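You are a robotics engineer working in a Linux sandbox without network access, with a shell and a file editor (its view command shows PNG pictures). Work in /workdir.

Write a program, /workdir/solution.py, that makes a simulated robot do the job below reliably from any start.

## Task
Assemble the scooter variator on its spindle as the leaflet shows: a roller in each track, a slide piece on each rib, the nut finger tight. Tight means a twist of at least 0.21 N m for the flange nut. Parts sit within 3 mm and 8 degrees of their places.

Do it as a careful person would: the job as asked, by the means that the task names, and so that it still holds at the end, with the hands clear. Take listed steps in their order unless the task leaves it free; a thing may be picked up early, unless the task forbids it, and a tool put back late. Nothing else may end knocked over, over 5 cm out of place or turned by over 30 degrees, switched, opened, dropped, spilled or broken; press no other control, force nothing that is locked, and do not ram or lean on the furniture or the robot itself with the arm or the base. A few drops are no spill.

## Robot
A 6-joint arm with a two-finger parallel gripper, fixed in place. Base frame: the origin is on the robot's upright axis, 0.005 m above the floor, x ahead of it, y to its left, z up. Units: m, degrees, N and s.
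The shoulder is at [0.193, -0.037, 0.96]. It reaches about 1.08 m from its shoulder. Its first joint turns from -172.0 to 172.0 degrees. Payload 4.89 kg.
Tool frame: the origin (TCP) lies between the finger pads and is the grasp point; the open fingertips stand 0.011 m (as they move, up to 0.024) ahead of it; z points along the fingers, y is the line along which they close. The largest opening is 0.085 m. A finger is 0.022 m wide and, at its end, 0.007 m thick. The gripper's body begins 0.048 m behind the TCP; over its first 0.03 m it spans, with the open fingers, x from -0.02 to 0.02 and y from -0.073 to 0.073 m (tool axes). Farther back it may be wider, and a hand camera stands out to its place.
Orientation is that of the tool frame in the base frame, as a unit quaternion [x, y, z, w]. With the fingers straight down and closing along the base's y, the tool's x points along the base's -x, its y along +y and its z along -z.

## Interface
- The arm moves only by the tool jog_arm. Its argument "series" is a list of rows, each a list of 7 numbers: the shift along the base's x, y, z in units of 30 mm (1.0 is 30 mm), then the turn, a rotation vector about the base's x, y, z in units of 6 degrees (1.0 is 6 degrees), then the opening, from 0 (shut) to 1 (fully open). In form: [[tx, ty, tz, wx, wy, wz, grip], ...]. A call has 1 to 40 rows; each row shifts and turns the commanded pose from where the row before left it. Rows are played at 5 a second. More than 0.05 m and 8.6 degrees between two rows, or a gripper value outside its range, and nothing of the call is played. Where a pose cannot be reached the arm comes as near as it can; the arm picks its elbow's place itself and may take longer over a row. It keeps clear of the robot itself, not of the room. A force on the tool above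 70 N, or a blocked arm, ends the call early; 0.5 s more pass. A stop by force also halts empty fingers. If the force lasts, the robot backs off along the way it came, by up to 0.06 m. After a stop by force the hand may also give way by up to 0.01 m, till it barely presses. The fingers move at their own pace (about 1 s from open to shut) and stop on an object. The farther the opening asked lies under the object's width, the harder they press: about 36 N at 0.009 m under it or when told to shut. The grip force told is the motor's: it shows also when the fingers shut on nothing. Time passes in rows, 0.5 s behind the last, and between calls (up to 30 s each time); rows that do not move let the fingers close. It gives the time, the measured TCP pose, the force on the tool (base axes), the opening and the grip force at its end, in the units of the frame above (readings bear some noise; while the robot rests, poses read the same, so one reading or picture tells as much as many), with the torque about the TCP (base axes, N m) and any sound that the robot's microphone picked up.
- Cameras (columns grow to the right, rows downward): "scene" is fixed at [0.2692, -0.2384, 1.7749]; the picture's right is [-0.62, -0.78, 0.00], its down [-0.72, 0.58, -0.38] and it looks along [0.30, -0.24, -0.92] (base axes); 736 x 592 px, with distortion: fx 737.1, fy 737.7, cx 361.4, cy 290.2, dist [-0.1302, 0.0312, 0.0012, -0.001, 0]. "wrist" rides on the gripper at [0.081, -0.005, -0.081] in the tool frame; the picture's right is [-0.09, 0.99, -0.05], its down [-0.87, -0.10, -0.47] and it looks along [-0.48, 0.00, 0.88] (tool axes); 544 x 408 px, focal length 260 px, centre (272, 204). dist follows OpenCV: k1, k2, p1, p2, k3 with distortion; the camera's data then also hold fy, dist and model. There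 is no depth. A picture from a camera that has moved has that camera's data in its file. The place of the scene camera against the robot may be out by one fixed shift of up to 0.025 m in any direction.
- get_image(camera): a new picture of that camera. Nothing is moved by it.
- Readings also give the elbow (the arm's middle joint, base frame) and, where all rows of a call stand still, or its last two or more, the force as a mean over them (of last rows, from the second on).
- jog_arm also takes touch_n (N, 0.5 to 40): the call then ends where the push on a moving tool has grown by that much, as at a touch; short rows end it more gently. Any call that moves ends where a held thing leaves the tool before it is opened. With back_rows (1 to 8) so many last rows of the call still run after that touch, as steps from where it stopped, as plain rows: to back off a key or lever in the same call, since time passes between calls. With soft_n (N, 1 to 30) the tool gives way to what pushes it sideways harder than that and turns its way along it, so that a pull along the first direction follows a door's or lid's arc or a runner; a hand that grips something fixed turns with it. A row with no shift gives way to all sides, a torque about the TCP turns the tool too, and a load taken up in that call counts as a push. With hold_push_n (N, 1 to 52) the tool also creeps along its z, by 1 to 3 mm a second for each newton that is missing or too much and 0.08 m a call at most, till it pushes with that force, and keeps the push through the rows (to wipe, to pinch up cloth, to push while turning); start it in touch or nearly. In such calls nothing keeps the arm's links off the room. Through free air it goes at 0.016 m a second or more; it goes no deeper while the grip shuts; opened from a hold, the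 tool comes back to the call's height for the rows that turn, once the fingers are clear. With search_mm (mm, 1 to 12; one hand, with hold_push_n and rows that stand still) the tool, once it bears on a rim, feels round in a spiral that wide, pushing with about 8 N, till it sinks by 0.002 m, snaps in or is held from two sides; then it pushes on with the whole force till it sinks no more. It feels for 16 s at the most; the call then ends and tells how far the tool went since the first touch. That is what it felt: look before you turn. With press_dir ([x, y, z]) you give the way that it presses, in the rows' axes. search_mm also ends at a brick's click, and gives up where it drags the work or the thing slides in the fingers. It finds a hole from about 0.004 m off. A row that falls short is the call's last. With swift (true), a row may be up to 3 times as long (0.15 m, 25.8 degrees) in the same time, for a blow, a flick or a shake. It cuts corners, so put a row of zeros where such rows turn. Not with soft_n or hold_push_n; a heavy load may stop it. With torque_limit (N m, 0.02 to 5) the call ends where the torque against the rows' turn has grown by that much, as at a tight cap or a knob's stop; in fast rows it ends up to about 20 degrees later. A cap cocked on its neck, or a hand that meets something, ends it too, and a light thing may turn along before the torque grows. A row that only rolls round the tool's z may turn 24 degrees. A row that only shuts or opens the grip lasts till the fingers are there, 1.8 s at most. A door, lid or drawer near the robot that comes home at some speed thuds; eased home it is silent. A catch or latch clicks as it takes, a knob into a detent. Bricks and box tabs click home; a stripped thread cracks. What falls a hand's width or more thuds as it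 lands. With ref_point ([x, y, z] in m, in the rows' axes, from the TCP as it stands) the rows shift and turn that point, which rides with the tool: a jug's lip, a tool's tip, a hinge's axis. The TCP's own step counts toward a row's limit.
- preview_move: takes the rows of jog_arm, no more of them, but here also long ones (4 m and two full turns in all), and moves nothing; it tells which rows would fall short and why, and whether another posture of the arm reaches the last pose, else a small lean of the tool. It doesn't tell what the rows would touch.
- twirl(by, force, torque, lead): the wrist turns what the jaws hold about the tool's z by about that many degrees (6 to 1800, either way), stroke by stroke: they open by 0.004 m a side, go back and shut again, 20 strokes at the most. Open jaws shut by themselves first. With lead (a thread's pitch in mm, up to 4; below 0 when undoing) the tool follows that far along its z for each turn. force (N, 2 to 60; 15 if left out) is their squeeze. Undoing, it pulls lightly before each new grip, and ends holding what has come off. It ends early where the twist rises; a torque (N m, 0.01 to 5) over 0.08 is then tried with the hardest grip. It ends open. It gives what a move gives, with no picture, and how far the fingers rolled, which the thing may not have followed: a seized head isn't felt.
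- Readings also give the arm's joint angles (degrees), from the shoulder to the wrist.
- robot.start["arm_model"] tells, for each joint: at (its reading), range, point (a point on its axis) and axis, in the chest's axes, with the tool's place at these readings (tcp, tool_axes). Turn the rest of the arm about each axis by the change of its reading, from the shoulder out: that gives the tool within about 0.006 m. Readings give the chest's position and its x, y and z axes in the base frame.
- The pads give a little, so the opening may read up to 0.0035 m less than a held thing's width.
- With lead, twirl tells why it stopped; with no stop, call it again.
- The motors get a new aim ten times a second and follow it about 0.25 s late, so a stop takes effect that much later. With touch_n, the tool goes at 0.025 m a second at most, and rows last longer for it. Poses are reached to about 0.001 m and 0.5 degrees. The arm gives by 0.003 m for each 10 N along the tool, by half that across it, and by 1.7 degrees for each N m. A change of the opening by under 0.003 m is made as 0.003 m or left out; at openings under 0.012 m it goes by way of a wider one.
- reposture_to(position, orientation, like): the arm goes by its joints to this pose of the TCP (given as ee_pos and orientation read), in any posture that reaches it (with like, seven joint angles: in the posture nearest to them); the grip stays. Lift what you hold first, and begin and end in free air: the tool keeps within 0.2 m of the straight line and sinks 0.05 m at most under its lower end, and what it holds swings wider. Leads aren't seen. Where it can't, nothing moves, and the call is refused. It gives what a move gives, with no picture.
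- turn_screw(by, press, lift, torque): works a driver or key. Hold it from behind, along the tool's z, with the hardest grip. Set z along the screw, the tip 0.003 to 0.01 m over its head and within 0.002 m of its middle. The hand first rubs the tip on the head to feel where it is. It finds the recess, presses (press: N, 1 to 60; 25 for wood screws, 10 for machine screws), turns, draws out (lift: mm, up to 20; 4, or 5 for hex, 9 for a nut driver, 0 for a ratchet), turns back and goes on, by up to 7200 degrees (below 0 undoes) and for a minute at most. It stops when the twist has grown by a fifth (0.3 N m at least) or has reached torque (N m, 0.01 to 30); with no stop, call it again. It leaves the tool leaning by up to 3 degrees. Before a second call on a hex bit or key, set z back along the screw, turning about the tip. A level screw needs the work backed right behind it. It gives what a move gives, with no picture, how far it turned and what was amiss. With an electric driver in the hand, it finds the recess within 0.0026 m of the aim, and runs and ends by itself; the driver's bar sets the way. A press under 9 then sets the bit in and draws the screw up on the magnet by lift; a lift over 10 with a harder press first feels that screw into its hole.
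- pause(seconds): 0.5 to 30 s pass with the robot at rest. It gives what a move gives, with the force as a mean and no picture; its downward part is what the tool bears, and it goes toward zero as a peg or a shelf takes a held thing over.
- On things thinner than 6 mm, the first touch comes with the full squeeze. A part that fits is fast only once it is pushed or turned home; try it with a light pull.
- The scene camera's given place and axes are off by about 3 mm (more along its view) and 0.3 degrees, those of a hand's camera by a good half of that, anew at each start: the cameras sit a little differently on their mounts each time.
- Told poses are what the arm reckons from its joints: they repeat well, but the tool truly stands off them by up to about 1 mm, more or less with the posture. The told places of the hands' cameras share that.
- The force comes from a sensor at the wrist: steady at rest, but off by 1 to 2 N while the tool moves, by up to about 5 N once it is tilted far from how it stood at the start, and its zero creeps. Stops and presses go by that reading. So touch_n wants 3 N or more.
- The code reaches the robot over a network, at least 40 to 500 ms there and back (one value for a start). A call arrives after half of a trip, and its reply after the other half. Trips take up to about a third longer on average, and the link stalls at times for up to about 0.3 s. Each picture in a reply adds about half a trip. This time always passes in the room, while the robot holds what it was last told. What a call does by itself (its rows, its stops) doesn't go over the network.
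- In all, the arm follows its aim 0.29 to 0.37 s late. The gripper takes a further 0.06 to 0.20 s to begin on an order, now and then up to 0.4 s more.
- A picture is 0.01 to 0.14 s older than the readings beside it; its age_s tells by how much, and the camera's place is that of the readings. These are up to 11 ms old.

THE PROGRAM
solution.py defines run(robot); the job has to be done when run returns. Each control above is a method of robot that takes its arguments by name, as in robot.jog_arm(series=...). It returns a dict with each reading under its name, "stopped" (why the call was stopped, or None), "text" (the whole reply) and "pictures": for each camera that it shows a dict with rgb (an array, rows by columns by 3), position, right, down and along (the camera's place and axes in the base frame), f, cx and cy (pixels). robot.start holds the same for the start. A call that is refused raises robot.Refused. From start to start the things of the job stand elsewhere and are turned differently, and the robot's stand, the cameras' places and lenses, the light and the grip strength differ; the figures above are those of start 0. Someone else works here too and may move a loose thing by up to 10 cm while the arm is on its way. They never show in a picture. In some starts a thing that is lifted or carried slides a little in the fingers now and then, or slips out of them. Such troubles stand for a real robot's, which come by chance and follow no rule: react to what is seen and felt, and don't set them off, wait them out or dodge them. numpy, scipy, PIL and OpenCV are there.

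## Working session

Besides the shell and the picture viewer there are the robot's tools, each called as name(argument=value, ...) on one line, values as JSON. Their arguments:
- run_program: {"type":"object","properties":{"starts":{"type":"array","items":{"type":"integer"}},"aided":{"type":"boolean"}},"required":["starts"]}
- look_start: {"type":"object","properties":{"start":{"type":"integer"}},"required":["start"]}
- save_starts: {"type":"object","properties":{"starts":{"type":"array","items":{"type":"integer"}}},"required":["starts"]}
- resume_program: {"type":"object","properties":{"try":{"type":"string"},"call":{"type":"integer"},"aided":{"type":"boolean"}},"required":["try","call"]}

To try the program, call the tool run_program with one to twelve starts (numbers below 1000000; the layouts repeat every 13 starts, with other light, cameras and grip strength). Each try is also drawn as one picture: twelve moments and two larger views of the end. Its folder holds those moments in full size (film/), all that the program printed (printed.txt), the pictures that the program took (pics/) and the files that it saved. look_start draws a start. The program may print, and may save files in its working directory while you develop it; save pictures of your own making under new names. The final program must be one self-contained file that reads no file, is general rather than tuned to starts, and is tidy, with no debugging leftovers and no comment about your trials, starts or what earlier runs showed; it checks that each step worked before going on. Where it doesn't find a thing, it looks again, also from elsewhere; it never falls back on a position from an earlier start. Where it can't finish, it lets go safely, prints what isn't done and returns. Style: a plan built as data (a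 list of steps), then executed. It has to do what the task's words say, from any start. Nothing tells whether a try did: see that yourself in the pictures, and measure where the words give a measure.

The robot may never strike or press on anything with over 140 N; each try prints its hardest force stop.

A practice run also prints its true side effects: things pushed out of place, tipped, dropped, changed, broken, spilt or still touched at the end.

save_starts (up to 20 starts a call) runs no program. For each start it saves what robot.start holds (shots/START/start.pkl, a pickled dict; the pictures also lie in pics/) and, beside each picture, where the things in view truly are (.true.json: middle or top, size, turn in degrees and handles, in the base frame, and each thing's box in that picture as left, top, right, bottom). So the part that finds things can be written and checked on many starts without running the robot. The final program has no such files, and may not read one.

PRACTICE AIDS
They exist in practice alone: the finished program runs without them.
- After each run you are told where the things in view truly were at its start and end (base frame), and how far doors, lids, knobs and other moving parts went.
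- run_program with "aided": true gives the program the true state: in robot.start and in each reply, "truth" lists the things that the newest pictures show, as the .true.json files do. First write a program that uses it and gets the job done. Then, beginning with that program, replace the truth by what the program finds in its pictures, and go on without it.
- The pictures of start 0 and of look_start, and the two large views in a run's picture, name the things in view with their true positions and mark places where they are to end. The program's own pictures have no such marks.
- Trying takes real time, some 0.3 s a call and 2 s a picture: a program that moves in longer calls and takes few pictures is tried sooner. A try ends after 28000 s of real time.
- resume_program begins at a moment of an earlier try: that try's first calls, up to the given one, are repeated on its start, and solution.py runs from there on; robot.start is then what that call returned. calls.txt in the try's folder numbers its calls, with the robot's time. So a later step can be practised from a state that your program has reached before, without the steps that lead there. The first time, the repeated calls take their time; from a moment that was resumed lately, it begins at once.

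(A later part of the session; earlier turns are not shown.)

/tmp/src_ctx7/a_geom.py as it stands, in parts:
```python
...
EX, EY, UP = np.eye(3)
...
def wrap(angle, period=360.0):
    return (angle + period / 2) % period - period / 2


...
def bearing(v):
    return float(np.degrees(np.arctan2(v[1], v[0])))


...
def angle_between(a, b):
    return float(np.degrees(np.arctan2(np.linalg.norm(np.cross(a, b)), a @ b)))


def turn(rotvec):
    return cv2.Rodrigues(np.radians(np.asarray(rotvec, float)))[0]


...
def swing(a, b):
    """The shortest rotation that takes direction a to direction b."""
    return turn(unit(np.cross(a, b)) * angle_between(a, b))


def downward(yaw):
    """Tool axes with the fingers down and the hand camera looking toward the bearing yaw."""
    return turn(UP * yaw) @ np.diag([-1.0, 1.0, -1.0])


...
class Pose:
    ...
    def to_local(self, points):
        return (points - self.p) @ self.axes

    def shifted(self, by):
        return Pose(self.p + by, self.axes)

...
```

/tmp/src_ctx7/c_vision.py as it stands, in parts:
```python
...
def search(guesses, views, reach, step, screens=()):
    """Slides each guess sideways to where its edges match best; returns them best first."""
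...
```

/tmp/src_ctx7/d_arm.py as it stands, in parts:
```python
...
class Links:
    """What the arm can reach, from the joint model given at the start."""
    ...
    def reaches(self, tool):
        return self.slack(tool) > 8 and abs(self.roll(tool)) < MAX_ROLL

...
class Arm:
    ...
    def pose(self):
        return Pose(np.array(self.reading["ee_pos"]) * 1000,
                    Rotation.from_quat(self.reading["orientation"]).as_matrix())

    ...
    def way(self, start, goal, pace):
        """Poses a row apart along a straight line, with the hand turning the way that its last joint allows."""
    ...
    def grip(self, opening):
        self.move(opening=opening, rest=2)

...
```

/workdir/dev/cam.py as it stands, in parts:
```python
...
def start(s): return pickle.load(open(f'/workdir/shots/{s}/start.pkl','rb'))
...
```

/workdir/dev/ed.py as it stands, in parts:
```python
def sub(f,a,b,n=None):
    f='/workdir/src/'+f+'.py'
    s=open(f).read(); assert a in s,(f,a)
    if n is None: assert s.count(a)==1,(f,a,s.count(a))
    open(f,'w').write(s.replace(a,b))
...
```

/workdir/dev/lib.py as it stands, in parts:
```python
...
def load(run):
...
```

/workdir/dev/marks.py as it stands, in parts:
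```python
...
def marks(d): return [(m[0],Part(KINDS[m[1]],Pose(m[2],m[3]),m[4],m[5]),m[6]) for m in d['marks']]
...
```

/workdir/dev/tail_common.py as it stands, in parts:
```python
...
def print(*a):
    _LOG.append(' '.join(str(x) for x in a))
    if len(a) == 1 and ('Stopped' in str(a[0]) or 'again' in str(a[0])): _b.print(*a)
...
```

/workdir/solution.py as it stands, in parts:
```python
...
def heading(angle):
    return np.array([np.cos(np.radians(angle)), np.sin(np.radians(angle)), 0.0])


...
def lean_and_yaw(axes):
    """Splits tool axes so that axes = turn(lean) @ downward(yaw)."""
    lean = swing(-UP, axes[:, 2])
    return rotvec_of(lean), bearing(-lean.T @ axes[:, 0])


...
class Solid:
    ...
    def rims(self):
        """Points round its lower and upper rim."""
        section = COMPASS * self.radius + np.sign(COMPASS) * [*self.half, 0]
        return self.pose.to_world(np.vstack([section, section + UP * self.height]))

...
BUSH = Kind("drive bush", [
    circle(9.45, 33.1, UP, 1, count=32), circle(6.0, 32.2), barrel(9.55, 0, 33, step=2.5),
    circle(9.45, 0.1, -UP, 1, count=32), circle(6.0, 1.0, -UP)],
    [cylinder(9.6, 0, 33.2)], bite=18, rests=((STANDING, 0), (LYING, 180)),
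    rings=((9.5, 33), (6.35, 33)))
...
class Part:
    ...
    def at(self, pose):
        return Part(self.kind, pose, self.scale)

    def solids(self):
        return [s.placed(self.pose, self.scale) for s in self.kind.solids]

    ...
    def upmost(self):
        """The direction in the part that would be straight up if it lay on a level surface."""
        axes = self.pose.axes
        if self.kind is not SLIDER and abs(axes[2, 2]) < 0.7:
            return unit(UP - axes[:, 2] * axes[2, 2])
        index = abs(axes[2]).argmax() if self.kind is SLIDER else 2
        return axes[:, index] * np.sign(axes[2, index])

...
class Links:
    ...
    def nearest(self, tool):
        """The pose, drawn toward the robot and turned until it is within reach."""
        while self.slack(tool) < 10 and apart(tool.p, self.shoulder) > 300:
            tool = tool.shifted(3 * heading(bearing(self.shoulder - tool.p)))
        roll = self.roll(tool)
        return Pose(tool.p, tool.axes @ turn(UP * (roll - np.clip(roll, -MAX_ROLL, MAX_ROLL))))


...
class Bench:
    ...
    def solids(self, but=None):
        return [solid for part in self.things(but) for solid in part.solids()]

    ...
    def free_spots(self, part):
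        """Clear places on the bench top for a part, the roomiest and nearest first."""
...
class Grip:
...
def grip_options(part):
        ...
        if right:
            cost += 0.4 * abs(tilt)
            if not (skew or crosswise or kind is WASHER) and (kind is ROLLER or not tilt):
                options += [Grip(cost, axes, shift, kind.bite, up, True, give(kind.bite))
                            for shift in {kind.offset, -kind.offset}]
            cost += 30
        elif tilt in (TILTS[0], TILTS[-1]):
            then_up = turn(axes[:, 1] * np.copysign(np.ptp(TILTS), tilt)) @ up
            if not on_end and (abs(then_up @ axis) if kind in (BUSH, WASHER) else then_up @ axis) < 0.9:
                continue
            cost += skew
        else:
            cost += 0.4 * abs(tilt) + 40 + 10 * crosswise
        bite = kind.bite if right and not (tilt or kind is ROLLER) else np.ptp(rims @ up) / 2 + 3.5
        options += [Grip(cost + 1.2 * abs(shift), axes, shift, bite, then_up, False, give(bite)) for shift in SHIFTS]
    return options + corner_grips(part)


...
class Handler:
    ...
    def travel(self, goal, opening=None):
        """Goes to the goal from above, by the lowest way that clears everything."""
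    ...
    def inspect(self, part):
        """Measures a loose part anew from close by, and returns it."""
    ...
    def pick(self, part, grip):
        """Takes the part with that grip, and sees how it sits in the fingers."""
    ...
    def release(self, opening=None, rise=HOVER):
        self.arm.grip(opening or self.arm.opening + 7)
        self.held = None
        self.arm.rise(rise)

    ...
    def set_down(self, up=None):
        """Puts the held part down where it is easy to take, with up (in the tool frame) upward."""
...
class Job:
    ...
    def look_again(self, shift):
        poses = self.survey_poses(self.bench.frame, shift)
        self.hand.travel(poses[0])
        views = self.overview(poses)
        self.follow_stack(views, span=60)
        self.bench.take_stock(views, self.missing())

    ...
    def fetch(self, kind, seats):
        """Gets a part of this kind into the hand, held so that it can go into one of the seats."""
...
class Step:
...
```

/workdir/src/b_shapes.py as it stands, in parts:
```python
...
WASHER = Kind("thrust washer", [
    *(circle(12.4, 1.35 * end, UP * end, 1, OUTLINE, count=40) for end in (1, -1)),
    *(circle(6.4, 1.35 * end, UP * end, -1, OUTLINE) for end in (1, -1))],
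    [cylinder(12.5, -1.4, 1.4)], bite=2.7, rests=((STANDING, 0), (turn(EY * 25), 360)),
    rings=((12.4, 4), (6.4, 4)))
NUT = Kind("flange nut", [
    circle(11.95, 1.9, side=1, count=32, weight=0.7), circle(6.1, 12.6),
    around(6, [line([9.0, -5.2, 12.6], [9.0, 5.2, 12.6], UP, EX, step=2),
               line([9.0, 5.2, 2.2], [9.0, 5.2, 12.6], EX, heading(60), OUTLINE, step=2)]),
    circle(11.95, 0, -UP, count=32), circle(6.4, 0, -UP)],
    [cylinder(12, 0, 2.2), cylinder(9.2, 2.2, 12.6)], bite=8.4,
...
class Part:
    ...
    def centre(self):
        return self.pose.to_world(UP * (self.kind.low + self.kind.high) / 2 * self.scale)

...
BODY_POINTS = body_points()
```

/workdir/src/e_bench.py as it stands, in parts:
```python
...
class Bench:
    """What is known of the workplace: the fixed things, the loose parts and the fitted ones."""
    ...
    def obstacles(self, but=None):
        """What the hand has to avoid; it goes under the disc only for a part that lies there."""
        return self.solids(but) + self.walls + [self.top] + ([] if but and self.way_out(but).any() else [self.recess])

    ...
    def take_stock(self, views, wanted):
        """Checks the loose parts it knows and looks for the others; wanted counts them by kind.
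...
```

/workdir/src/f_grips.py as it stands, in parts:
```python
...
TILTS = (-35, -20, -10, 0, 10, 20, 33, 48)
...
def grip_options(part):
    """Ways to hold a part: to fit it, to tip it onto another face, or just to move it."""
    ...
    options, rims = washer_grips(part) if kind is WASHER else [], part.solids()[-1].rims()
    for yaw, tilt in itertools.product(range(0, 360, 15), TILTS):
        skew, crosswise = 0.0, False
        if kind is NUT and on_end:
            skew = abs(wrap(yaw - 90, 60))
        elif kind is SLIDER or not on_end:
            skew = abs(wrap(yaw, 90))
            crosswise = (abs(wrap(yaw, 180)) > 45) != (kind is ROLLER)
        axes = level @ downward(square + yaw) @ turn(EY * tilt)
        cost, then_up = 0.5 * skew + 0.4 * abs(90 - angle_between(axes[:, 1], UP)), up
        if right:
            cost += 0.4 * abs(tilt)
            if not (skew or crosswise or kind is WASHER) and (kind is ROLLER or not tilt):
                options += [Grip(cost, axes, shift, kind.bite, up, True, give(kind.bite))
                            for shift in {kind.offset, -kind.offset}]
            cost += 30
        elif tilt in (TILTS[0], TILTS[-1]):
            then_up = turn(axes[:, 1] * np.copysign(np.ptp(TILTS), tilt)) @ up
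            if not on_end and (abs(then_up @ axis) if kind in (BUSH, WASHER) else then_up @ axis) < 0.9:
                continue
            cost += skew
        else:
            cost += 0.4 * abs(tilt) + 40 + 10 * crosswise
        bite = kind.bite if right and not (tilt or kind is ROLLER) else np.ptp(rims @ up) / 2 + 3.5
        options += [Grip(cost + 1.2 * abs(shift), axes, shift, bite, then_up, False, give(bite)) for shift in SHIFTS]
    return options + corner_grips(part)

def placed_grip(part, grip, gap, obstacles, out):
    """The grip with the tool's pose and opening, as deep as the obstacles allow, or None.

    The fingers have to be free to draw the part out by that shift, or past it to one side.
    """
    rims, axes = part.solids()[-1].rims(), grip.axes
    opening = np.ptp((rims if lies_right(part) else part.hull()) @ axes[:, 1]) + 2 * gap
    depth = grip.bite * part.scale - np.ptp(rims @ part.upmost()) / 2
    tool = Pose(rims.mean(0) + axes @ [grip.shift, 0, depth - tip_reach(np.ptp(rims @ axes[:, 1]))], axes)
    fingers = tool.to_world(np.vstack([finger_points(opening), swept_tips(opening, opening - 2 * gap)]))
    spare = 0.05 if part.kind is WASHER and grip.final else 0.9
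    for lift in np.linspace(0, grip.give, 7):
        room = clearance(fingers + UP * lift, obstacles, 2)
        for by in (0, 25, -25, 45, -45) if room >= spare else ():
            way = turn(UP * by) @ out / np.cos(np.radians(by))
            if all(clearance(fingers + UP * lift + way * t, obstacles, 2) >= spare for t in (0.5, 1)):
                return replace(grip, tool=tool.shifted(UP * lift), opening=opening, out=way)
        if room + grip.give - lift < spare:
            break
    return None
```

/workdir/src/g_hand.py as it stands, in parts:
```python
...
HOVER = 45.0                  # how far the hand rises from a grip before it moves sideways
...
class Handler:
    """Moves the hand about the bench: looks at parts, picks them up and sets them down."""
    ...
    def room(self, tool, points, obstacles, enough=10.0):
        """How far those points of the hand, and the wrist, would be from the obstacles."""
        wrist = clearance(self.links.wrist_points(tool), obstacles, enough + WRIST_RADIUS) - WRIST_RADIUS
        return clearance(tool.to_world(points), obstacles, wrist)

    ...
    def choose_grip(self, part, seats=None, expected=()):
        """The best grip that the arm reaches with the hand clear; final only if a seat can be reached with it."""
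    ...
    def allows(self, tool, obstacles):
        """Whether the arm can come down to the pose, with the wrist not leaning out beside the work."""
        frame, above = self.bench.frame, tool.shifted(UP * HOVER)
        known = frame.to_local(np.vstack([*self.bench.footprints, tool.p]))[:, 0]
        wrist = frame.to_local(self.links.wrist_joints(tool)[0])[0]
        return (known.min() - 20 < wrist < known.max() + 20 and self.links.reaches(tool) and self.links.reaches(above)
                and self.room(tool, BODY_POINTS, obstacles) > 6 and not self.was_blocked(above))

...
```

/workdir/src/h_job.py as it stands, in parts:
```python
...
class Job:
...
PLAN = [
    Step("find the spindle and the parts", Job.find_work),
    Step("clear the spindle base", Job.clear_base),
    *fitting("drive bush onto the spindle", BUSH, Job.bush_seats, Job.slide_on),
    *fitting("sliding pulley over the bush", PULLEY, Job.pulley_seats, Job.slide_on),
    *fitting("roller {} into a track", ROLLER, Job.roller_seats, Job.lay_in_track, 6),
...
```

```bash
cd /workdir && ls dev && cat dev/tail_drop.py dev/tail_under.py dev/ed.py dev/st.sh; cat dev/marks.py | head -30
```

```text
ba0.py
ba1.py
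ba2.py
base0.py
cam.py
crop.py
ed.py
lib.py
look_at.py
m1.py
m2.py
m3.py
m4.py
marks.py
meas.py
mont.py
s_pulley.py
s_washer.py
shape.py
st.sh
t1.py
t_again.py
t_all.py
t_board.py
t_detect.py
t_drops.py
t_finger.py
t_grips.py
t_hover.py
t_notch.py
t_novel.py
t_pul.py
t_rain.py
t_remark.py
t_scene.py
t_stack.py
t_stock.py
t_tilt.py
t_tint.py
t_true.py
t_under.py
t_washer_col.py
t_x.py
t_zoom.py
tail_aside.py
tail_common.py
tail_drop.py
tail_exp.py
tail_poke.py
tail_rain.py
tail_resume.py
tail_survey.py
tail_touch.py
tail_under.py
tail_washer.py
_travel = Handler.travel; _hover = Job.hover; _DROPPED = set(); _RNG = []
def _dropping_hover(self, seats, height, outward=0):
    seat = _hover(self, seats, height, outward); arm = self.arm
    if not _RNG: _RNG.append(np.random.default_rng(int(self.bench.scale * 1e6)))
    rng = _RNG[0]; n = len(self.bench.fitted); kind = self.hand.held.kind
    if n not in _DROPPED:
        _DROPPED.add(n)
        if rng.random() < DROP.get(kind, 0):
            out = heading(rng.uniform(0, 360) if kind.centred else seat.yaw + rng.uniform(-90, 90)) * rng.choice([0, 0, 0, 10, 25, 50])
            arm.move(arm.aim.shifted(out + UP * 2))
            print('DROP again', kind.name, out.round(), len(VIEWS))
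            asked = arm.asked_opening; arm.grip(arm.opening + 5); arm.grip(asked); self.hand.check_load()
    return seat
Job.hover = _dropping_hover
DROP = {BUSH: .5, PULLEY: .35, ROLLER: .2, PLATE: .5, SLIDER: .4, WASHER: .7, NUT: .9}
def _tuck(self):
    b, h, arm = self.bench, self.hand, self.arm; rng = np.random.default_rng(int(b.scale * 1e6))
    for kind, a, edge in zip((ROLLER, SLIDER, NUT), rng.permutation([270, 0, 180]) + rng.uniform(-12, 12, 3), (54, 51, 60)):
        pairs = [(p, h.choose_grip(p)) for p in b.loose if p.kind is kind]
        part = next((p for p, g in pairs if g and g.final and g.tool.tilt > 175), None)
        if part is None: continue
        h.pick(part, h.choose_grip(h.inspect(part)))
        out = b.frame.axes @ heading(a); spot = b.frame.to_world((heading(a) * 58 + UP * BASE_TOP) * b.scale)
        yaws = [bearing(out) + 180 * (h.held.pose.p[0] < 0)] if kind is ROLLER else [bearing(out), bearing(out) + 180]
        axes = downward(min(yaws, key=lambda y: abs(arm.links.roll(Pose(spot, downward(y))))))
        if kind is ROLLER: spot = spot - out * 2
        now = h.held.at(Pose([0, 0, 0], axes) @ h.held.pose).resting(spot); tool = arm.links.nearest(now.pose @ h.held.pose.inverse())
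        h.travel(tool.shifted(UP * HOVER)); arm.lower(tool.p[2]); h.release(); arm.grip(0)
        push = Pose(b.frame.p + out * 86 + UP * (8.5 + tip_reach(0)), tool.axes)
        h.travel(push.shifted(UP * HOVER)); arm.lower(push.p[2]); arm.move(push.shifted(out * (edge * b.scale + 11 - 86)), pace=1, touch_n=4); arm.move(push); arm.rise(HOVER)
        print('TUCKED again', kind.name, round(a))
PLAN.insert(2, Step('tuck', _tuck))
def sub(f,a,b,n=None):
    f='/workdir/src/'+f+'.py'
    s=open(f).read(); assert a in s,(f,a)
    if n is None: assert s.count(a)==1,(f,a,s.count(a))
    open(f,'w').write(s.replace(a,b))
def between(f,a,b,new):
    f='/workdir/src/'+f+'.py'
    s=open(f).read(); i=s.index(a); j=s.index(b,i+1) if b else len(s)
    open(f,'w').write(s[:i]+new+s[j:])
#!/bin/bash
# st.sh RUN : one-line summaries
for r in /workdir/runs/$1_start*; do echo "== $(basename $r): OK $(grep -c 'confirm OK' $r/log.txt) $(grep 'confirm OK' $r/log.txt | tail -1 | sed 's/.* t /t /') $(tail -1 $r/log.txt)"; grep -E "BAD|again|Stopped|LOST|SLID|STOP.*(force|block)|heard|set down|Error|tight way|not level|nudge" $r/log.txt | cut -c1-${W:-150} | head -${N:-14}; done
from lib import *
KINDS={k.name:k for k in (BUSH,PULLEY,ROLLER,PLATE,SLIDER,WASHER,NUT,BASE)}
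def marks(d): return [(m[0],Part(KINDS[m[1]],Pose(m[2],m[3]),m[4],m[5]),m[6]) for m in d['marks']]
if __name__=='__main__':
    ims=[]; Z=int(os.environ.get('Z',260))
    for a in sys.argv[1:]:
        if 'start' in a: d=load(a); continue
        a=a.split('-')
        for i in range(int(a[0]),int(a[-1])+1):
            ms=[m for m in marks(d) if i in m[2]]
            if ms:
                tag,p,_=ms[0]; ims.append(overlay(p,d['views'][i],Z,margin=8 if p.kind.large else int(os.environ.get("M",30)),text=f'{i} {tag} {p.quality:.2f}'))
            else: ims.append(cv2.putText(cv2.resize(d['views'][i].rgb[...,::-1],(Z,Z*3//4)),str(i),(3,14),0,0.45,(0,255,255),1))
    mont(ims,min(5,len(ims)),'v/a.png')
```

```bash
cd /workdir && cat src/e_bench.py
```

```text
# ------------------------------------------------------------------ the bench and what lies on it

GLIMPSED, FOUND, SURE = 0.42, 0.48, 0.62      # qualities of a fit
LOOSE = dict(shift=(3, 3, 2), twist=(5, 5, 10))


def shades(rgb):
    """Brightness and two hues, on scales on which like steps are alike to tell."""
    return np.log(rgb + 12) @ (CHANNELS.T * np.float32([1, 3, 3]))


def tint(part, views):
    body = 0.75 * part.hull() + 0.25 * part.centre()
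    return shades(np.median(np.vstack([view.colours(body) for view in views]), 0))


class Chart:
    """Top-down maps of the bench round the spindle, drawn from several views."""
    CELL, CORNER, SIZE = 1.25, np.array([-380.0, -320.0]), (760, 500)

    def __init__(self, frame, views):
        self.frame, self.views, self.edge_maps = frame, views, {}

    def place(self, row, column, height=0.0):
        u, v, height = np.broadcast_arrays(column * self.CELL, row * self.CELL, height)
        return self.frame.to_world(np.stack([u, v, height], -1) + [*self.CORNER, 0])

    def near(self, point, radius):
        """Which cells lie that near to the point."""
        return np.linalg.norm((self.place(*np.indices(self.SIZE[::-1])) - point)[..., :2], axis=2) < radius

    def draw(self, height, feature, screen=None):
        """A feature of the pictures beside the screen, laid on the plane at that height; steep views count most."""
        cells = np.float32([[0, 0], [1, 0], [0, 1]])
        rows, columns = np.mgrid[:self.SIZE[1]:10, :self.SIZE[0]:10] + 5
        total, weight = 0.0, 1e-3
        for view in self.views:
            origin, right, up = view.camera.to_local(self.place(cells[:, 1], cells[:, 0], height))
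            lens = np.array([[view.focal[0], 0, view.middle[0]], [0, view.focal[1], view.middle[1]], UP])
            image, free = (cv2.warpPerspective(source, lens @ np.c_[right - origin, up - origin, origin],
                                               self.SIZE, flags=cv2.INTER_LINEAR | cv2.WARP_INVERSE_MAP)
                           for source in (view.rgb, view.free_beside(screen.rims()) if screen else view.free))
            sight = view.camera.p - self.place(rows, columns, height)
            steep = unit(sight)[..., 2] ** 5 * (sight @ view.camera.axes[:, 2] < 0)
            share = np.float32(cv2.resize(steep, self.SIZE) * cv2.erode(free, np.ones((7, 7))))[..., None]
            total, weight = total + share * np.atleast_3d(feature(np.float32(image))), weight + share
        return np.squeeze(total / weight)

    def edges(self, height):
        def directions(rgb):
            image = cv2.GaussianBlur(rgb @ CHANNELS.T, (0, 0), 0.6)
            return edge_field(cv2.Scharr(image, -1, 1, 0) / 32, cv2.Scharr(image, -1, 0, 1) / 32)

        height = 2.5 * round(height / 2.5)
        if height not in self.edge_maps:
            self.edge_maps[height] = self.draw(height, directions)
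        return self.edge_maps[height]

    def outline(self, points, normals, height):
        """How well a level outline matches the edges, for each place of its origin."""
        half = int(abs(points).max() / self.CELL) + 2
        kernel = np.zeros((2 * half + 1, 2 * half + 1, 2), np.float32)
        (x, y), cells = normals.T[:2], np.round(points / self.CELL).astype(int) + half
        np.add.at(kernel, (cells[:, 1], cells[:, 0]), np.c_[x * x - y * y, 2 * x * y] / len(points))
        return sum(cv2.filter2D(self.edges(height)[..., i], -1, kernel[..., i],
                                borderType=cv2.BORDER_CONSTANT) for i in (0, 1))

    def views_of(self, point):
        """The nearest and steepest views that show the point."""
        return sorted((view for view in self.views if view.shows(point)[0]),
                      key=lambda view: np.linalg.norm((view.camera.p - point) * [1.5, 1.5, 1]))[:5]

    def colours(self):
        """The bench's shades where it is in sight, blurred to the size of a small part."""
        image = self.draw(12, shades, VARIATOR.placed(self.frame, 1.05))
        unseen = cv2.dilate(np.uint8(image[..., 0] < 2), np.ones((9, 9)))
        return np.where(unseen[..., None], np.nan, ring_mean(image, 0, 6 / self.CELL))

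    def spots(self, image, radius, inner, outer):
        """How much a round patch stands out from a ring about it."""
        return ring_mean(image, 0, radius / self.CELL) - ring_mean(image, inner / self.CELL, outer / self.CELL)

    def signs(self, kind, scale, lift):
        """How much each place looks like such a part, lying lift above the bench."""
        if kind is ROLLER:
            green = self.draw(lift + 10, lambda rgb: np.maximum(
                np.log((rgb[..., 1] + 12) / (np.maximum(rgb[..., 0], rgb[..., 2]) + 12)), 0))
            return self.spots(green, 5, 11, 15)
        if kind is SLIDER:
            white = self.draw(lift + 12, lambda rgb: rgb.min(2))
            return self.spots(cv2.morphologyEx(white, cv2.MORPH_TOPHAT, np.ones((19, 19))), 4, 12, 16)
        out = np.array([heading(a) for a in range(0, 360, 3)])
        return np.mean([self.outline(out * r * scale, out, z * scale + lift) for r, z in kind.rings], 0)


def oddness(colours):
    """How much each place on a chart differs from most of its surroundings."""
    gaps = [np.linalg.norm(colours - np.roll(colours, step, (0, 1)), axis=2)
            for step in np.int32(COMPASS[:, :2] * 26 / Chart.CELL)]
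    return np.nan_to_num(np.sort(gaps, 0)[4])


def find_board(chart):
    edges = BOARD.edges
    at, = peaks(chart.outline(edges[:, :2], np.cross(edges[:, 3:6], UP), 10), 1, 1)
    return fit(Part(BOARD, Pose(chart.place(*at), chart.frame.axes), 1.0), chart.views,
               shift=(5, 5, 0.01), growth=0.02)


def find_leaflet(chart):
    """The leaflet as a slab that leans back from its foot, and the two ends of that foot."""
    white = chart.draw(3, lambda rgb: rgb.min(2))
    white[:int((90 - chart.CORNER[1]) / chart.CELL)] = 0
    sheet = cv2.morphologyEx(np.uint8(white > 0.65 * np.percentile(white, 98)), cv2.MORPH_OPEN, np.ones((5, 25)))
    columns = np.flatnonzero(sheet.any(0))
    if len(columns) < 80:
        return [], []
    foot = chart.place(sheet.argmax(0)[columns], columns)
    dx, dy, x, y = cv2.fitLine(np.float32(foot[:, :2]), cv2.DIST_L1, 0, 0.01, 0.01).ravel()
    along = np.array([dx, dy, 0]) * np.sign(np.array([dx, dy, 0]) @ chart.frame.axes[:, 0])
    edge = Pose([x, y, chart.frame.p[2]], turn(UP * bearing(along)))
    spread = edge.to_local(foot)
    left, right = np.percentile(spread[abs(spread[:, 1]) <= np.median(abs(spread[:, 1])) + 5, 0], (0, 100))
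    slab = edge @ Pose([(left + right) / 2, 0, 0], turn(-EX * 30)) @ Pose([0, 60, -10])
    return [Solid(slab, 340, 0, ((right - left) / 2 + 10, 60))], [edge.to_world(EX * x) for x in (left, right)]


def find_rack(chart):
    """The rack beside the bench, as a wall through the near face of its blue post."""
    ground = chart.place(*np.mgrid[:chart.SIZE[1]:2, :chart.SIZE[0]:2])
    blue, seen = 0, 1
    for view, height in itertools.product(chart.views, range(0, 260, 40)):
        pixels = view.project(ground + UP * height)
        rgb, free = sample(view.rgb, pixels).astype(int), sample(view.free, pixels, cv2.INTER_NEAREST) > 0
        blue, seen = blue + (free & (rgb[..., 2] > 1.5 * rgb[..., 0] + 5)), seen + free
    post = chart.frame.to_local(ground[(blue > 0.7 * seen) & (seen > 4)])
    post = post[abs(post[:, 0]) > 2 * BASE_HALF]
    if len(post) < 20:
        return []
    face = post[abs(post[:, 0]).argsort()[2]]
    return [block((200, 400), -100, 900, face[:2] + [200 * np.sign(face[0]), 370]).placed(chart.frame, 1)]


def taken(point, parts):
    """Whether one of the parts is in that place already."""
    return any(solid.distance(point) < (-1 if part.kind.large else 2)
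               or (apart(point, part.centre()) < 8 and solid.distance(point) < 6 and part.kind is not BOARD)
               for part in parts for solid in part.solids())


class Bench:
    """What is known of the workplace: the fixed things, the loose parts and the fitted ones."""

    def __init__(self, base, views):
        self.base, self.scale = base, base.scale
        self.frame = Pose(base.pose.p, turn(UP * base.pose.yaw))
        self.loose, self.fitted, self.doubted = [], [], []
        self.tints = {}               # of each kind, as it was first seen
        chart = Chart(self.frame, views)
        self.first_colours = chart.colours()
        board, (leaflet, leaflet_foot) = find_board(chart), find_leaflet(chart)
        self.walls = leaflet + find_rack(chart)
        self.fixed = [base, board] if board.quality > FOUND else [base]
        self.top = block((2000, 2000), -200, 0).placed(self.frame, 1)
        self.recess = RECESS.placed(self.frame, self.scale)
        self.footprints = [*leaflet_foot, *np.vstack([part.hull() for part in self.fixed])]

    def things(self, but=None):
        return [part for part in self.fixed + self.fitted + self.loose if part is not but]

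    def solids(self, but=None):
        return [solid for part in self.things(but) for solid in part.solids()]

    def stack(self):
        return [solid for part in [self.base] + self.fitted for solid in part.solids()]

    def obstacles(self, but=None):
        """What the hand has to avoid; it goes under the disc only for a part that lies there."""
        return self.solids(but) + self.walls + [self.top] + ([] if but and self.way_out(but).any() else [self.recess])

    def way_out(self, part):
        """The shift that a part needs to come out from under the disc."""
        return heading(bearing(part.centre() - self.frame.p)) * 11 * (clearance(part.hull(), [self.recess]) < 0.5)

    def mounted(self, kind):
        return [part for part in self.fitted if part.kind is kind]

    def ground(self, point, but=None):
        """The spot on which a part would rest there."""
        ceiling = self.recess.height - 1 if self.recess.distance(point) < 1 else 100
        column = np.array([[*point[:2], self.frame.p[2] + z] for z in np.arange(0, ceiling, 0.2)])
        inside = np.any([solid.distance(column) <= 0 for part in self.things(but) if part.kind.large
                         for solid in part.solids()], 0)
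        return column[max(np.flatnonzero(inside), default=0)]

    def bedded(self, washer):
        """The washer as it would rest there; pictures tell its height and lean less well."""
        spots = np.vstack([COMPASS * radius for radius in np.linspace(7, WASHER.radius, 5) * self.scale])
        heights = [self.ground(washer.pose.p + spot)[2] for spot in spots]
        x, y, z = linprog(UP, -(spots + UP), np.negative(heights), bounds=(None, None)).x
        pose = Pose([*washer.pose.p[:2], z + WASHER.high * self.scale], swing(UP, unit(np.array([-x, -y, 1]))))
        print("  bedded", pose.p - washer.pose.p, "%.1f" % angle_between(pose.axes[:, 2], washer.upmost()), self.fixed[-1].pose.to_local(pose.p) / self.fixed[-1].scale)  #DBG
        plausible = abs(pose.p[2] - washer.pose.p[2]) < 2.5 and angle_between(pose.axes[:, 2], washer.upmost()) < 7
        return washer.at(pose) if plausible else washer

    def uneven(self, point):
        """Whether the point is over the pulley or the plate, on which nothing lies level."""
        return any(part.kind in (PULLEY, PLATE) and apart(part.pose.p, point) < part.kind.radius
                   and point[2] > part.foot() - 5 for part in self.things())

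    def recognise(self, kind, point, views, reach=5.0, but=None):
        """The best explanation of the views by such a part, lying anyhow near the point."""
        guesses = ways_to_lie(kind, self.scale, self.ground(point, but))
        if self.uneven(point) and not kind.large:
            guesses += ways_to_lodge(kind, self.scale, self.ground(point, but))
        return best_fit(guesses, views, reach, self.solids(but), keep=3 + len(guesses) // 50, **LOOSE)

    def misgivings(self, part, views):
        """What speaks against a find: being sunk into something, a strange colour, earlier errors there."""
        firm = [self.top, *(solid for other in self.fixed for solid in other.solids())]
        sunk = max(0, -clearance(part.hull(), firm) - 3, (self.ground(part.centre()) - part.centre())[2])
        shade = tint(part, views)
        strange = 0 if part.kind.large else abs(shade - self.tints.get(part.kind, shade)).max()
        doubts = sum(other.kind is part.kind and taken(part.centre(), [other]) for other in self.doubted)
        return 0.04 * sunk + 0.3 * max(strange - 0.5, 0) + 0.15 * doubts

    def doubt(self, part):
        """Forgets a loose part that was not what it seemed, or not there."""
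        if part in self.loose:
            self.loose.remove(part)
            self.doubted.append(part)

    def inside(self, points):
        """How far each point lies inside the area on which the things of the job have stood."""
        sides = ConvexHull(np.array(self.footprints)[:, :2]).equations
        return -(points[..., :2] @ sides[:, :2].T + sides[:, 2]).max(-1)

    def take_stock(self, views, wanted):
        """Checks the loose parts it knows and looks for the others; wanted counts them by kind.

        Parts in plain sight come first. The rest may lie anyhow, most likely where the bench has changed.
        """
        chart = Chart(self.frame, views)
        self.loose = [part for part in self.loose if wanted[part.kind] and part.quality > FOUND and best_fit(
            [part], chart.views_of(part.centre()), 3, self.solids(part), **LOOSE).quality > GLIMPSED]
        ground, colours = chart.place(*np.indices(chart.SIZE[::-1])), chart.colours()
        back = self.frame.to_local(self.footprints)[:, 1].max() + 5
        odd = oddness(colours) * (self.inside(ground) > -70) * (self.frame.to_local(ground)[..., 1] < back)
        new = np.minimum(odd, oddness(colours - self.first_colours))
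        others = peaks(new + 0.2 * odd, 15 / chart.CELL, 24)
        likely = np.where(chart.near(self.frame.p, PULLEY.radius), 0.1, np.minimum(new, 0.25))
        for least, more, bonus in ((SURE, [], 0 * new), (GLIMPSED, others, likely)):
            for kind in (PULLEY, PLATE, ROLLER, BUSH, NUT, WASHER, SLIDER):
                count = wanted[kind] - sum(part.kind is kind for part in self.loose)
                if count > 0:
                    cells = self.promising(kind, wanted[kind] + 7, chart) + more
                    self.gather(kind, count, least, chart, {cell: bonus[cell] for cell in cells})
        for part in self.loose:
            self.tints.setdefault(part.kind, tint(part, chart.views_of(part.centre()) or views))
            self.footprints += [part.centre()] if part.quality > FOUND else []
        print("stock", [(p.kind.name[:6], round(p.quality, 2)) for p in self.loose if p.quality < 0.6], len(self.loose), "of", sum(wanted.values()))  #DBG

    def promising(self, kind, count, chart):
        """The cells that look most like such a part: so many on the bench, and a few on the work."""
        on_bench = np.max([chart.signs(kind, self.scale, lift) for lift in (0, 5, 10)], 0)
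        on_work = chart.signs(kind, self.scale, self.ground(self.frame.to_world([26, 0, 100]))[2] - self.frame.p[2])
        work = chart.near(self.frame.p, PULLEY.radius)
        vacant = work & ~np.any([chart.near(part.centre(), 12) for part in [self.base] + self.fitted], 0)
        return peaks(on_bench * ~work, 11 / chart.CELL, count) + peaks(on_work * vacant, 8 / chart.CELL, 4)

    def gather(self, kind, count, least, chart, cells):
        """Examines the cells, each with its bonus, and adds up to count finds of at least that merit."""
        merits = {}
        for cell, bonus in cells.items():
            spot = self.ground(chart.place(*cell, 100))
            views = chart.views_of(spot + UP * 8)
            if len(views) > 1 and not taken(spot + UP * 4, self.things()):
                part = self.recognise(kind, spot, views)
                part.quality -= self.misgivings(part, views)
                merits[part] = part.quality + bonus
                _cand(self, part, bonus, self.misgivings(part, views), least)  #DBG
            if len(self.distinct(merits, SURE + max(cells.values()))) >= count:
                break
        self.loose += self.distinct(merits, least)[:count]

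    def round_disc(self, step):
        """Spots under the disc's rim, so many degrees apart."""
        return [self.frame.to_world((heading(a) * RECESS.radius + UP * BASE_TOP) * self.scale)
                for a in range(0, 360, step)]

    def gather_under_disc(self, kind, views):
        """Adds the best find of that kind, if there is one, from views all round the disc."""
        merits = {}
        for spot in self.round_disc(10):
            near = sorted(views, key=lambda view: abs(wrap(bearing(view.camera.p - spot) - bearing(spot - self.frame.p))))
            part = self.recognise(kind, spot, near[:2], 7)
            part.quality = merits[part] = part.quality - self.misgivings(part, near[:2])
            _cand(self, part, 0, self.misgivings(part, near[:2]), FOUND)  #DBG
        print("  under disc", sorted(np.round(list(merits.values()), 2))[-4:])  #DBG
        self.loose += self.distinct(merits, FOUND)[:1]

    def distinct(self, merits, least):
        """The finds of at least that merit that clash with nothing known or better; the best first."""
        found = []
        for part in sorted(merits, key=merits.get, reverse=True):
            if merits[part] > least and not taken(part.centre(), self.things() + found):
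                found.append(part)
        return found

    def free_spots(self, part):
        """Clear places on the bench top for a part, the roomiest and nearest first."""
        spots = self.frame.to_world([[u, v, 0] for u in range(-300, 400, 15) for v in range(-240, 240, 15)])
        inside = self.inside(spots)
        room = np.min([solid.distance(spots + UP * 2) for solid in self.solids() + self.walls], 0) - part.kind.radius
        merit = (np.minimum(room, 35) + 0.6 * np.minimum(inside, 50)
                 - 0.03 * np.linalg.norm(spots - part.centre(), axis=1))
        return [spots[i] for i in np.argsort(-merit) if inside[i] > 5 and room[i] > 4]
```

```bash
cd /workdir && python3 - <<'E'
import glob,re,numpy as np
X={}
for f in glob.glob('runs/0[123]*_start*/log.txt'):
    if int(f[5:8])<17: continue
    L=open(f).read().split('\n')
    for i,l in enumerate(L):
        m=re.match(r'pick (.*) final True',l)
        if m:
            for k in L[i+1:i+4]:
                n=re.search(r'after \[\s*(\S+)\s+(\S+)\s+(\S+?)\s*\]',k)
                if n: X.setdefault(m.group(1),[]).append((abs(float(n.group(1))),f)); break
for k,v in X.items():
    v.sort(); a=np.array([x for x,_ in v]); print(k,len(a),np.percentile(a,[0,1,5,50,95,99,100]).round(1))
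print(X['roller'][:6],X['roller'][-4:])
E
grep -h SLID runs/0{17,18,25,28,36}_start*/log.txt | cut -c1-140; cat src/d_arm.py | sed -n 60,166p
```

```text
drive bush 59 [0.  0.  0.  0.3 0.6 0.9 1.2]
sliding pulley 58 [0.  0.  0.  0.2 0.6 0.7 0.7]
roller 332 [ 2.8  8.5  8.9  9.6 10.2 10.4 10.6]
ramp plate 43 [0.  0.  0.  0.2 0.6 0.7 0.7]
slide piece 133 [0.  0.  0.  0.3 0.7 0.8 0.9]
thrust washer 41 [0.  0.  0.1 0.5 8.6 9.3 9.6]
flange nut 41 [0.  0.  0.  0.2 0.6 0.7 0.8]
[(2.82, 'runs/036_start2/log.txt'), (6.1, 'runs/036_start1/log.txt'), (6.55, 'runs/036_start0/log.txt'), (8.53, 'runs/020_start4/log.txt'), (8.53, 'runs/036_start1/log.txt'), (8.76, 'runs/020_start2/log.txt')] [(10.44, 'runs/028_start43/log.txt'), (10.5, 'runs/036_start5/log.txt'), (10.6, 'runs/028_start43/log.txt'), (10.61, 'runs/017_start20/log.txt')]
  in hand 19 [-0.01 -0.02  3.33] [0.01 0.01 1.64] q 0.15 0.76 px 4.7 open 25.9 SLID
  in hand 20 [ 0.28 -0.01 -0.33] [ 0.01  4.71 -0.56] q 0.38 0.78 px 2.3 open 27.2 SLID
  in hand 22 [ 0.19 -0.02 -0.94] [ 0.   -4.95 -0.99] q 0.32 0.70 px 3.3 open 27.2 SLID
  in hand 87 [0.11 0.01 1.7 ] [-0.    4.19 -0.05] q 0.37 0.49 px 2.1 open 9.5 SLID
  in hand 62 [ 0.01 -0.    1.45] [-0.   -0.24  0.05] q 0.34 0.85 px 1.5 open 12.2 SLID
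  in hand 89 [0.43 0.   1.34] [ 0.   -0.01 -0.05] q 0.00 0.82 px 2.2 open 12.9 SLID
  in hand 170 [0.07 0.05 2.19] [-0.   -0.17 -0.03] q 0.38 0.81 px 2.9 open 23.9 SLID
        self.reading = robot.start
        self.home = self.aim = self.pose
        self.asked_opening, self.trail = FULL_OPENING, []
        self.told_mount = self.pose.inverse() @ camera_pose(robot.start["pictures"]["wrist"])
        self.mount = self.told_mount.shifted(0)

    @property
    def pose(self):
        return Pose(np.array(self.reading["ee_pos"]) * 1000,
                    Rotation.from_quat(self.reading["orientation"]).as_matrix())

    @property
    def opening(self):
        return float(np.clip(self.reading["opening"] * 1000, 0, FULL_OPENING))

    @property
    def holds(self):
        """Whether something keeps the fingers from closing as far as they were asked to."""
        return self.opening > self.asked_opening + 1.8

    def call(self, control, aim=None, **arguments):
        """Runs one of the robot's controls; returns why it stopped early, if it did.

        The arm lands with some scatter round the commanded pose, so each reading corrects
        what is known of that pose only in part.
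        """
        self.reading = getattr(self.robot, control)(**arguments)
        self.aim = self.pose
        if aim is not None and not self.reading["stopped"]:
            shift, twist = self.aim.p - aim.p, rotvec_of(self.aim.axes @ aim.axes.T)
            if np.linalg.norm(shift) < 1.5 and np.linalg.norm(twist) < 1:
                self.aim = Pose(aim.p + 0.3 * shift, turn(0.3 * twist) @ aim.axes)
        return self.reading["stopped"]

    def _row(self, shift=(0, 0, 0), rotvec=(0, 0, 0)):
        return [*(float(s / ROW_SHIFT) for s in shift), *(float(r / ROW_TURN) for r in rotvec),
                float(np.clip(self.asked_opening / FULL_OPENING, 0, 1))]

    def way(self, start, goal, pace):
        """Poses a row apart along a straight line, with the hand turning the way that its last joint allows."""
        (lean, yaw), (end_lean, _) = lean_and_yaw(start.axes), lean_and_yaw(goal.axes)
        links = self.links
        spin = wrap(links.facing(goal) - links.facing(start)) + links.roll(goal) - links.roll(start)
        count = 1 + int(max(np.linalg.norm(goal.p - start.p) / pace,
                            (abs(spin) + np.linalg.norm(end_lean - lean)) / min(pace, 8.4)))
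        poses = [Pose(start.p + (goal.p - start.p) * t,
                      turn(lean + (end_lean - lean) * t) @ downward(yaw + spin * t))
                 for t in np.linspace(0, 1, count + 1)]
        poses[1:-1] = [pose if links.slack(pose) > 4 else links.nearest(pose) for pose in poses[1:-1]]
        return poses

    def move(self, *goals, opening=None, pace=40.0, rest=0, **limits):
        """Moves through the goals at pace millimetres or degrees a row; returns why it stopped early."""
        if opening is not None:
            self.asked_opening = opening
        poses = [self.aim]
        for goal in goals:
            poses += self.way(poses[-1], goal, pace)[1:]
        poses += poses[-1:] * rest
        self.trail = poses
        for first in range(0, len(poses) - 1, MAX_ROWS):
            leg = poses[first:first + MAX_ROWS + 1]
            rows = [self._row(b.p - a.p, rotvec_of(b.axes @ a.axes.T)) for a, b in zip(leg, leg[1:])]
            stopped = self.call("jog_arm", leg[-1], series=rows, **limits)
            if stopped:
                return stopped
        return None

    def back_off(self):
        """Goes back a few rows along the way it came."""
        here = np.argmin([np.linalg.norm(pose.p - self.aim.p) + 100 * np.linalg.norm(pose.axes - self.aim.axes)
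                          for pose in self.trail])
        self.move(*self.trail[max(here - 4, 0):max(here, 1)][::-1], pace=15)

    def lower(self, height, force=4.0, pace=2.5):
        """Sinks to that height, or until the hand or its load touches; returns the way left."""
        self.move(self.aim.shifted(UP * (height - self.aim.p[2])), pace=pace, touch_n=force)
        return float(self.pose.p[2] - height)

    def rise(self, by, pace=12.0):
        straight = self.aim.shifted(UP * min(by, 20))
        return self.move(straight, self.links.nearest(self.aim.shifted(UP * by)), pace=pace)

    def settle(self, goal, within):
        """Comes down to the goal, anew until the TCP stands within so much of it along the tool's x and y."""
        self.move(goal, pace=6)
        for attempt in range(10):
            if np.all(abs(goal.to_local(self.pose.p)[:2]) < np.add(within, 0.015 * attempt)):
                break
            self.move(goal.shifted(UP * 2), goal, pace=3)
        _SETTLE.append(attempt)  #DBG

    def grip(self, opening):
        self.move(opening=opening, rest=2)

    def twirl(self, torque, pitch):
        """Screws in what the fingers hold, for some strokes; returns why it stopped. It ends open."""
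        stopped = self.call("twirl", by=1800, torque=torque, lead=pitch)
        self.asked_opening = self.opening
        return stopped

    def look(self):
        picture = self.robot.get_image(camera="wrist")["pictures"]["wrist"]
        seen_from = camera_pose(picture) @ self.told_mount.inverse()
        tool = Pose(0.7 * self.pose.p + 0.3 * seen_from.p, seen_from.axes)
        return View(picture, tool, self.mount, self.opening)
```

```bash
cd /workdir && cp -r src /tmp/src_ctx8 && cd dev && python3 - <<'E'
from ed import *
sub('f_grips',"""                return replace(grip, tool=tool.shifted(UP * lift), opening=opening, out=way)
""","""                return replace(grip, tool=tool.shifted(UP * lift), opening=opening, out=way,
                               final=grip.final and (part.kind is WASHER or not way.any()))
""")
sub('f_grips',"""        axes = level @ downward(square + yaw) @ turn(EY * tilt)
""","""        plumb = downward(square + yaw)
        axes = level @ plumb @ turn(EY * tilt)
""")
sub('f_grips',"""            then_up = turn(axes[:, 1] * np.copysign(np.ptp(TILTS), tilt)) @ up
""","""            sideways = swing(plumb[:, 1], axes[:, 1])
            axes = sideways @ plumb @ turn(EY * tilt)
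            then_up = turn(axes[:, 1] * np.copysign(np.ptp(TILTS), tilt)) @ sideways @ UP
""")
E
cat > t_nutside.py <<'E'
from marks import *
class A: pass
d=load('036_start0'); M=marks(d); V=d['views']
be=Bench(d['base'],V[:10]); be.take_stock(V[:10],Counter(s.arguments[0] for s in PLAN if s.action is Job.fit_part)); be.loose=[]
be.fitted=[m[1] for m in M if m[0]=='confirm'][:13]
arm=A(); arm.links=Links(start(0)); arm.mount=d['mount']; arm.aim=V[-1].tool; h=Handler(arm,be)
for tag,p,idx in [m for m in M if m[0]=='inspect' and m[1].kind is NUT][2:8]:
    be.loose=[p]; t=time.time(); g=h.choose_grip(p)
    print(idx,be.frame.to_local(p.centre()),'tilt %.0f'%p.pose.tilt,'bearing %.0f'%wrap(bearing(p.pose.axes[:,2])-be.frame.yaw),g and (round(g.cost),round(180-g.tool.tilt),round(g.opening),g.up@p.pose.axes[:,2]),'%.1fs'%(time.time()-t))
    for o in grip_options(p):
        if o.up@p.pose.axes[:,2]>0.8 and o.shift==0:
            pg=placed_grip(p,o,4,be.obstacles(p),np.zeros(3))
            print('    opt',round(o.cost),round(angle_between(o.axes[:,2],-UP)),h.links.reaches(Pose(p.centre()-o.axes[:,2]*22+UP*HOVER,o.axes)),pg is not None,pg and h.allows(pg.tool,be.obstacles(p)),pg and h.room(pg.tool,BODY_POINTS,be.obstacles(p)))
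E
python3 t_nutside.py
```

```text
stock [] 14 of 14
[180, 181, 182, 183] [-17.4  -83.95  11.05] tilt 107 bearing -68 (0, 35, 32, np.float64(0.9139741683664361)) 0.3s
    opt 0 48 True True True 10.0
    opt 0 35 True True True 10.0
[185, 186] [-122.71  -18.74    9.79] tilt 106 bearing -66 (0, 35, 32, np.float64(0.9213878129830906)) 0.3s
    opt 0 48 False True False 10.0
    opt 0 35 True True True 10.0
[188, 189] [-119.56  -15.69   10.22] tilt 105 bearing -66 (0, 35, 32, np.float64(0.9268690480558225)) 0.3s
    opt 0 48 False True False 10.0
    opt 0 35 True True True 10.0
[191, 192] [-119.51  -17.29    9.95] tilt 105 bearing -66 (0, 35, 32, np.float64(0.9243792722393513)) 0.3s
    opt 0 48 False True False 10.0
    opt 0 35 True True True 10.0
[194, 195] [-118.74  -17.5    10.58] tilt 105 bearing -65 (0, 35, 32, np.float64(0.9246816668479013)) 0.3s
    opt 0 48 False True False 10.0
    opt 0 35 True True True 10.0
[197, 198] [-119.31  -17.01   10.21] tilt 104 bearing -65 (0, 35, 32, np.float64(0.930628790054077)) 0.3s
    opt 0 48 False True False 10.0
    opt 24 48 True False None None
    opt 24 35 True True True 10.0
    opt 0 35 True True True 10.0
    opt 24 35 True True True 10.0
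    opt 24 48 False True False 10.0
```

```bash
cd /workdir/dev && python3 - <<'E'
from ed import *
sub('f_grips',"""            if not on_end and (abs(then_up @ axis) if kind in (BUSH, WASHER) else then_up @ axis) < 0.9:
                continue
""","""            upright = abs(then_up @ axis) if kind in (BUSH, WASHER) else then_up @ axis
            if not on_end and (upright < 0.7 or skew > 15):
                continue
""")
E
cat > tail_tumble.py <<'E'
_RNG = []
def _tumble(self, kind, tips):
    b, h, arm = self.bench, self.hand, self.arm
    if not _RNG: _RNG.append(np.random.default_rng(int(b.scale * 1e6)))
    rng = _RNG[0]
    self.fetch(kind, None); print('FETCHED again', kind.name, arm.reading['clock'])
    for n in range(tips):
        # turn it over by one face
        part = h.set_down() if h.held else part
        h.inspect(part); axis = part.pose.axes[:, 2]
        opts = []
        for yaw, tilt in itertools.product(rng.permutation(range(0, 360, 5)), (-35, 48)):
            axes = downward(yaw) @ turn(EY * tilt); up = turn(axes[:, 1] * np.copysign(83, tilt)) @ UP
            if n == 0 and kind is NUT and abs(wrap(yaw - part.pose.yaw - 90, 60)) > 5: continue
            if n == 1 and up @ axis > -0.95: continue
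            g = placed_grip(part, Grip(0, axes, 0, np.ptp(part.solids()[-1].rims() @ part.upmost()) / 2 + 3.5, up, False, 5), 4, b.obstacles(part), np.zeros(3))
            if g and h.allows(g.tool, b.obstacles(part)): break
        else: print('no tip again'); return
        h.pick(part, g); part = h.set_down(g.up @ g.tool.axes)
    if not tips:
        spot = b.free_spots(h.held.at(arm.pose @ h.held.pose))[0]
        axes = turn(heading(rng.uniform(0, 360)) * 30) @ downward(lean_and_yaw(arm.aim.axes)[1])
        h.travel(arm.links.nearest(Pose(spot + UP * 70, axes))); h.release(); self.look_again((0, 0))
    print('TUMBLED again', kind.name, tips)
def _fetch(self, kind):
    self.fetch(kind, None); print('FETCHED again', kind.name, self.arm.reading['clock']); self.hand.set_down()
_PL = PLAN[:]
PLAN[2:-1] = [Step('t1', _tumble, (NUT, 1)), Step('t2', _tumble, (NUT, 2)), Step('t3', _tumble, (NUT, 0)), Step('t4', _tumble, (NUT, 1)), Step('f', _fetch, (NUT,)),
              Step('t5', _tumble, (BUSH, 1)), Step('f', _fetch, (BUSH,))]
_init = Job.__init__
def _init2(self, robot, parts): _init(self, robot, Counter(s.arguments[0] for s in _PL if s.action is Job.fit_part))
Job.__init__ = _init2
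E
cd .. && ./build.sh dev/tail_tumble.py && tail -5 solution.py && cat build.sh
```

```text
2247 solution.py
PLAN[2:-1] = [Step('t1', _tumble, (NUT, 1)), Step('t2', _tumble, (NUT, 2)), Step('t3', _tumble, (NUT, 0)), Step('t4', _tumble, (NUT, 1)), Step('f', _fetch, (NUT,)),
              Step('t5', _tumble, (BUSH, 1)), Step('f', _fetch, (BUSH,))]
_init = Job.__init__
def _init2(self, robot, parts): _init(self, robot, Counter(s.arguments[0] for s in _PL if s.action is Job.fit_part))
Job.__init__ = _init2
#!/bin/bash
cd /workdir
if [ "$1" = final ]; then cat src/*.py | grep -v '#DBG' > solution.py; else cat src/*.py dev/tail_common.py "$@" > solution.py; fi
python -c "import solution" && wc -l solution.py
```

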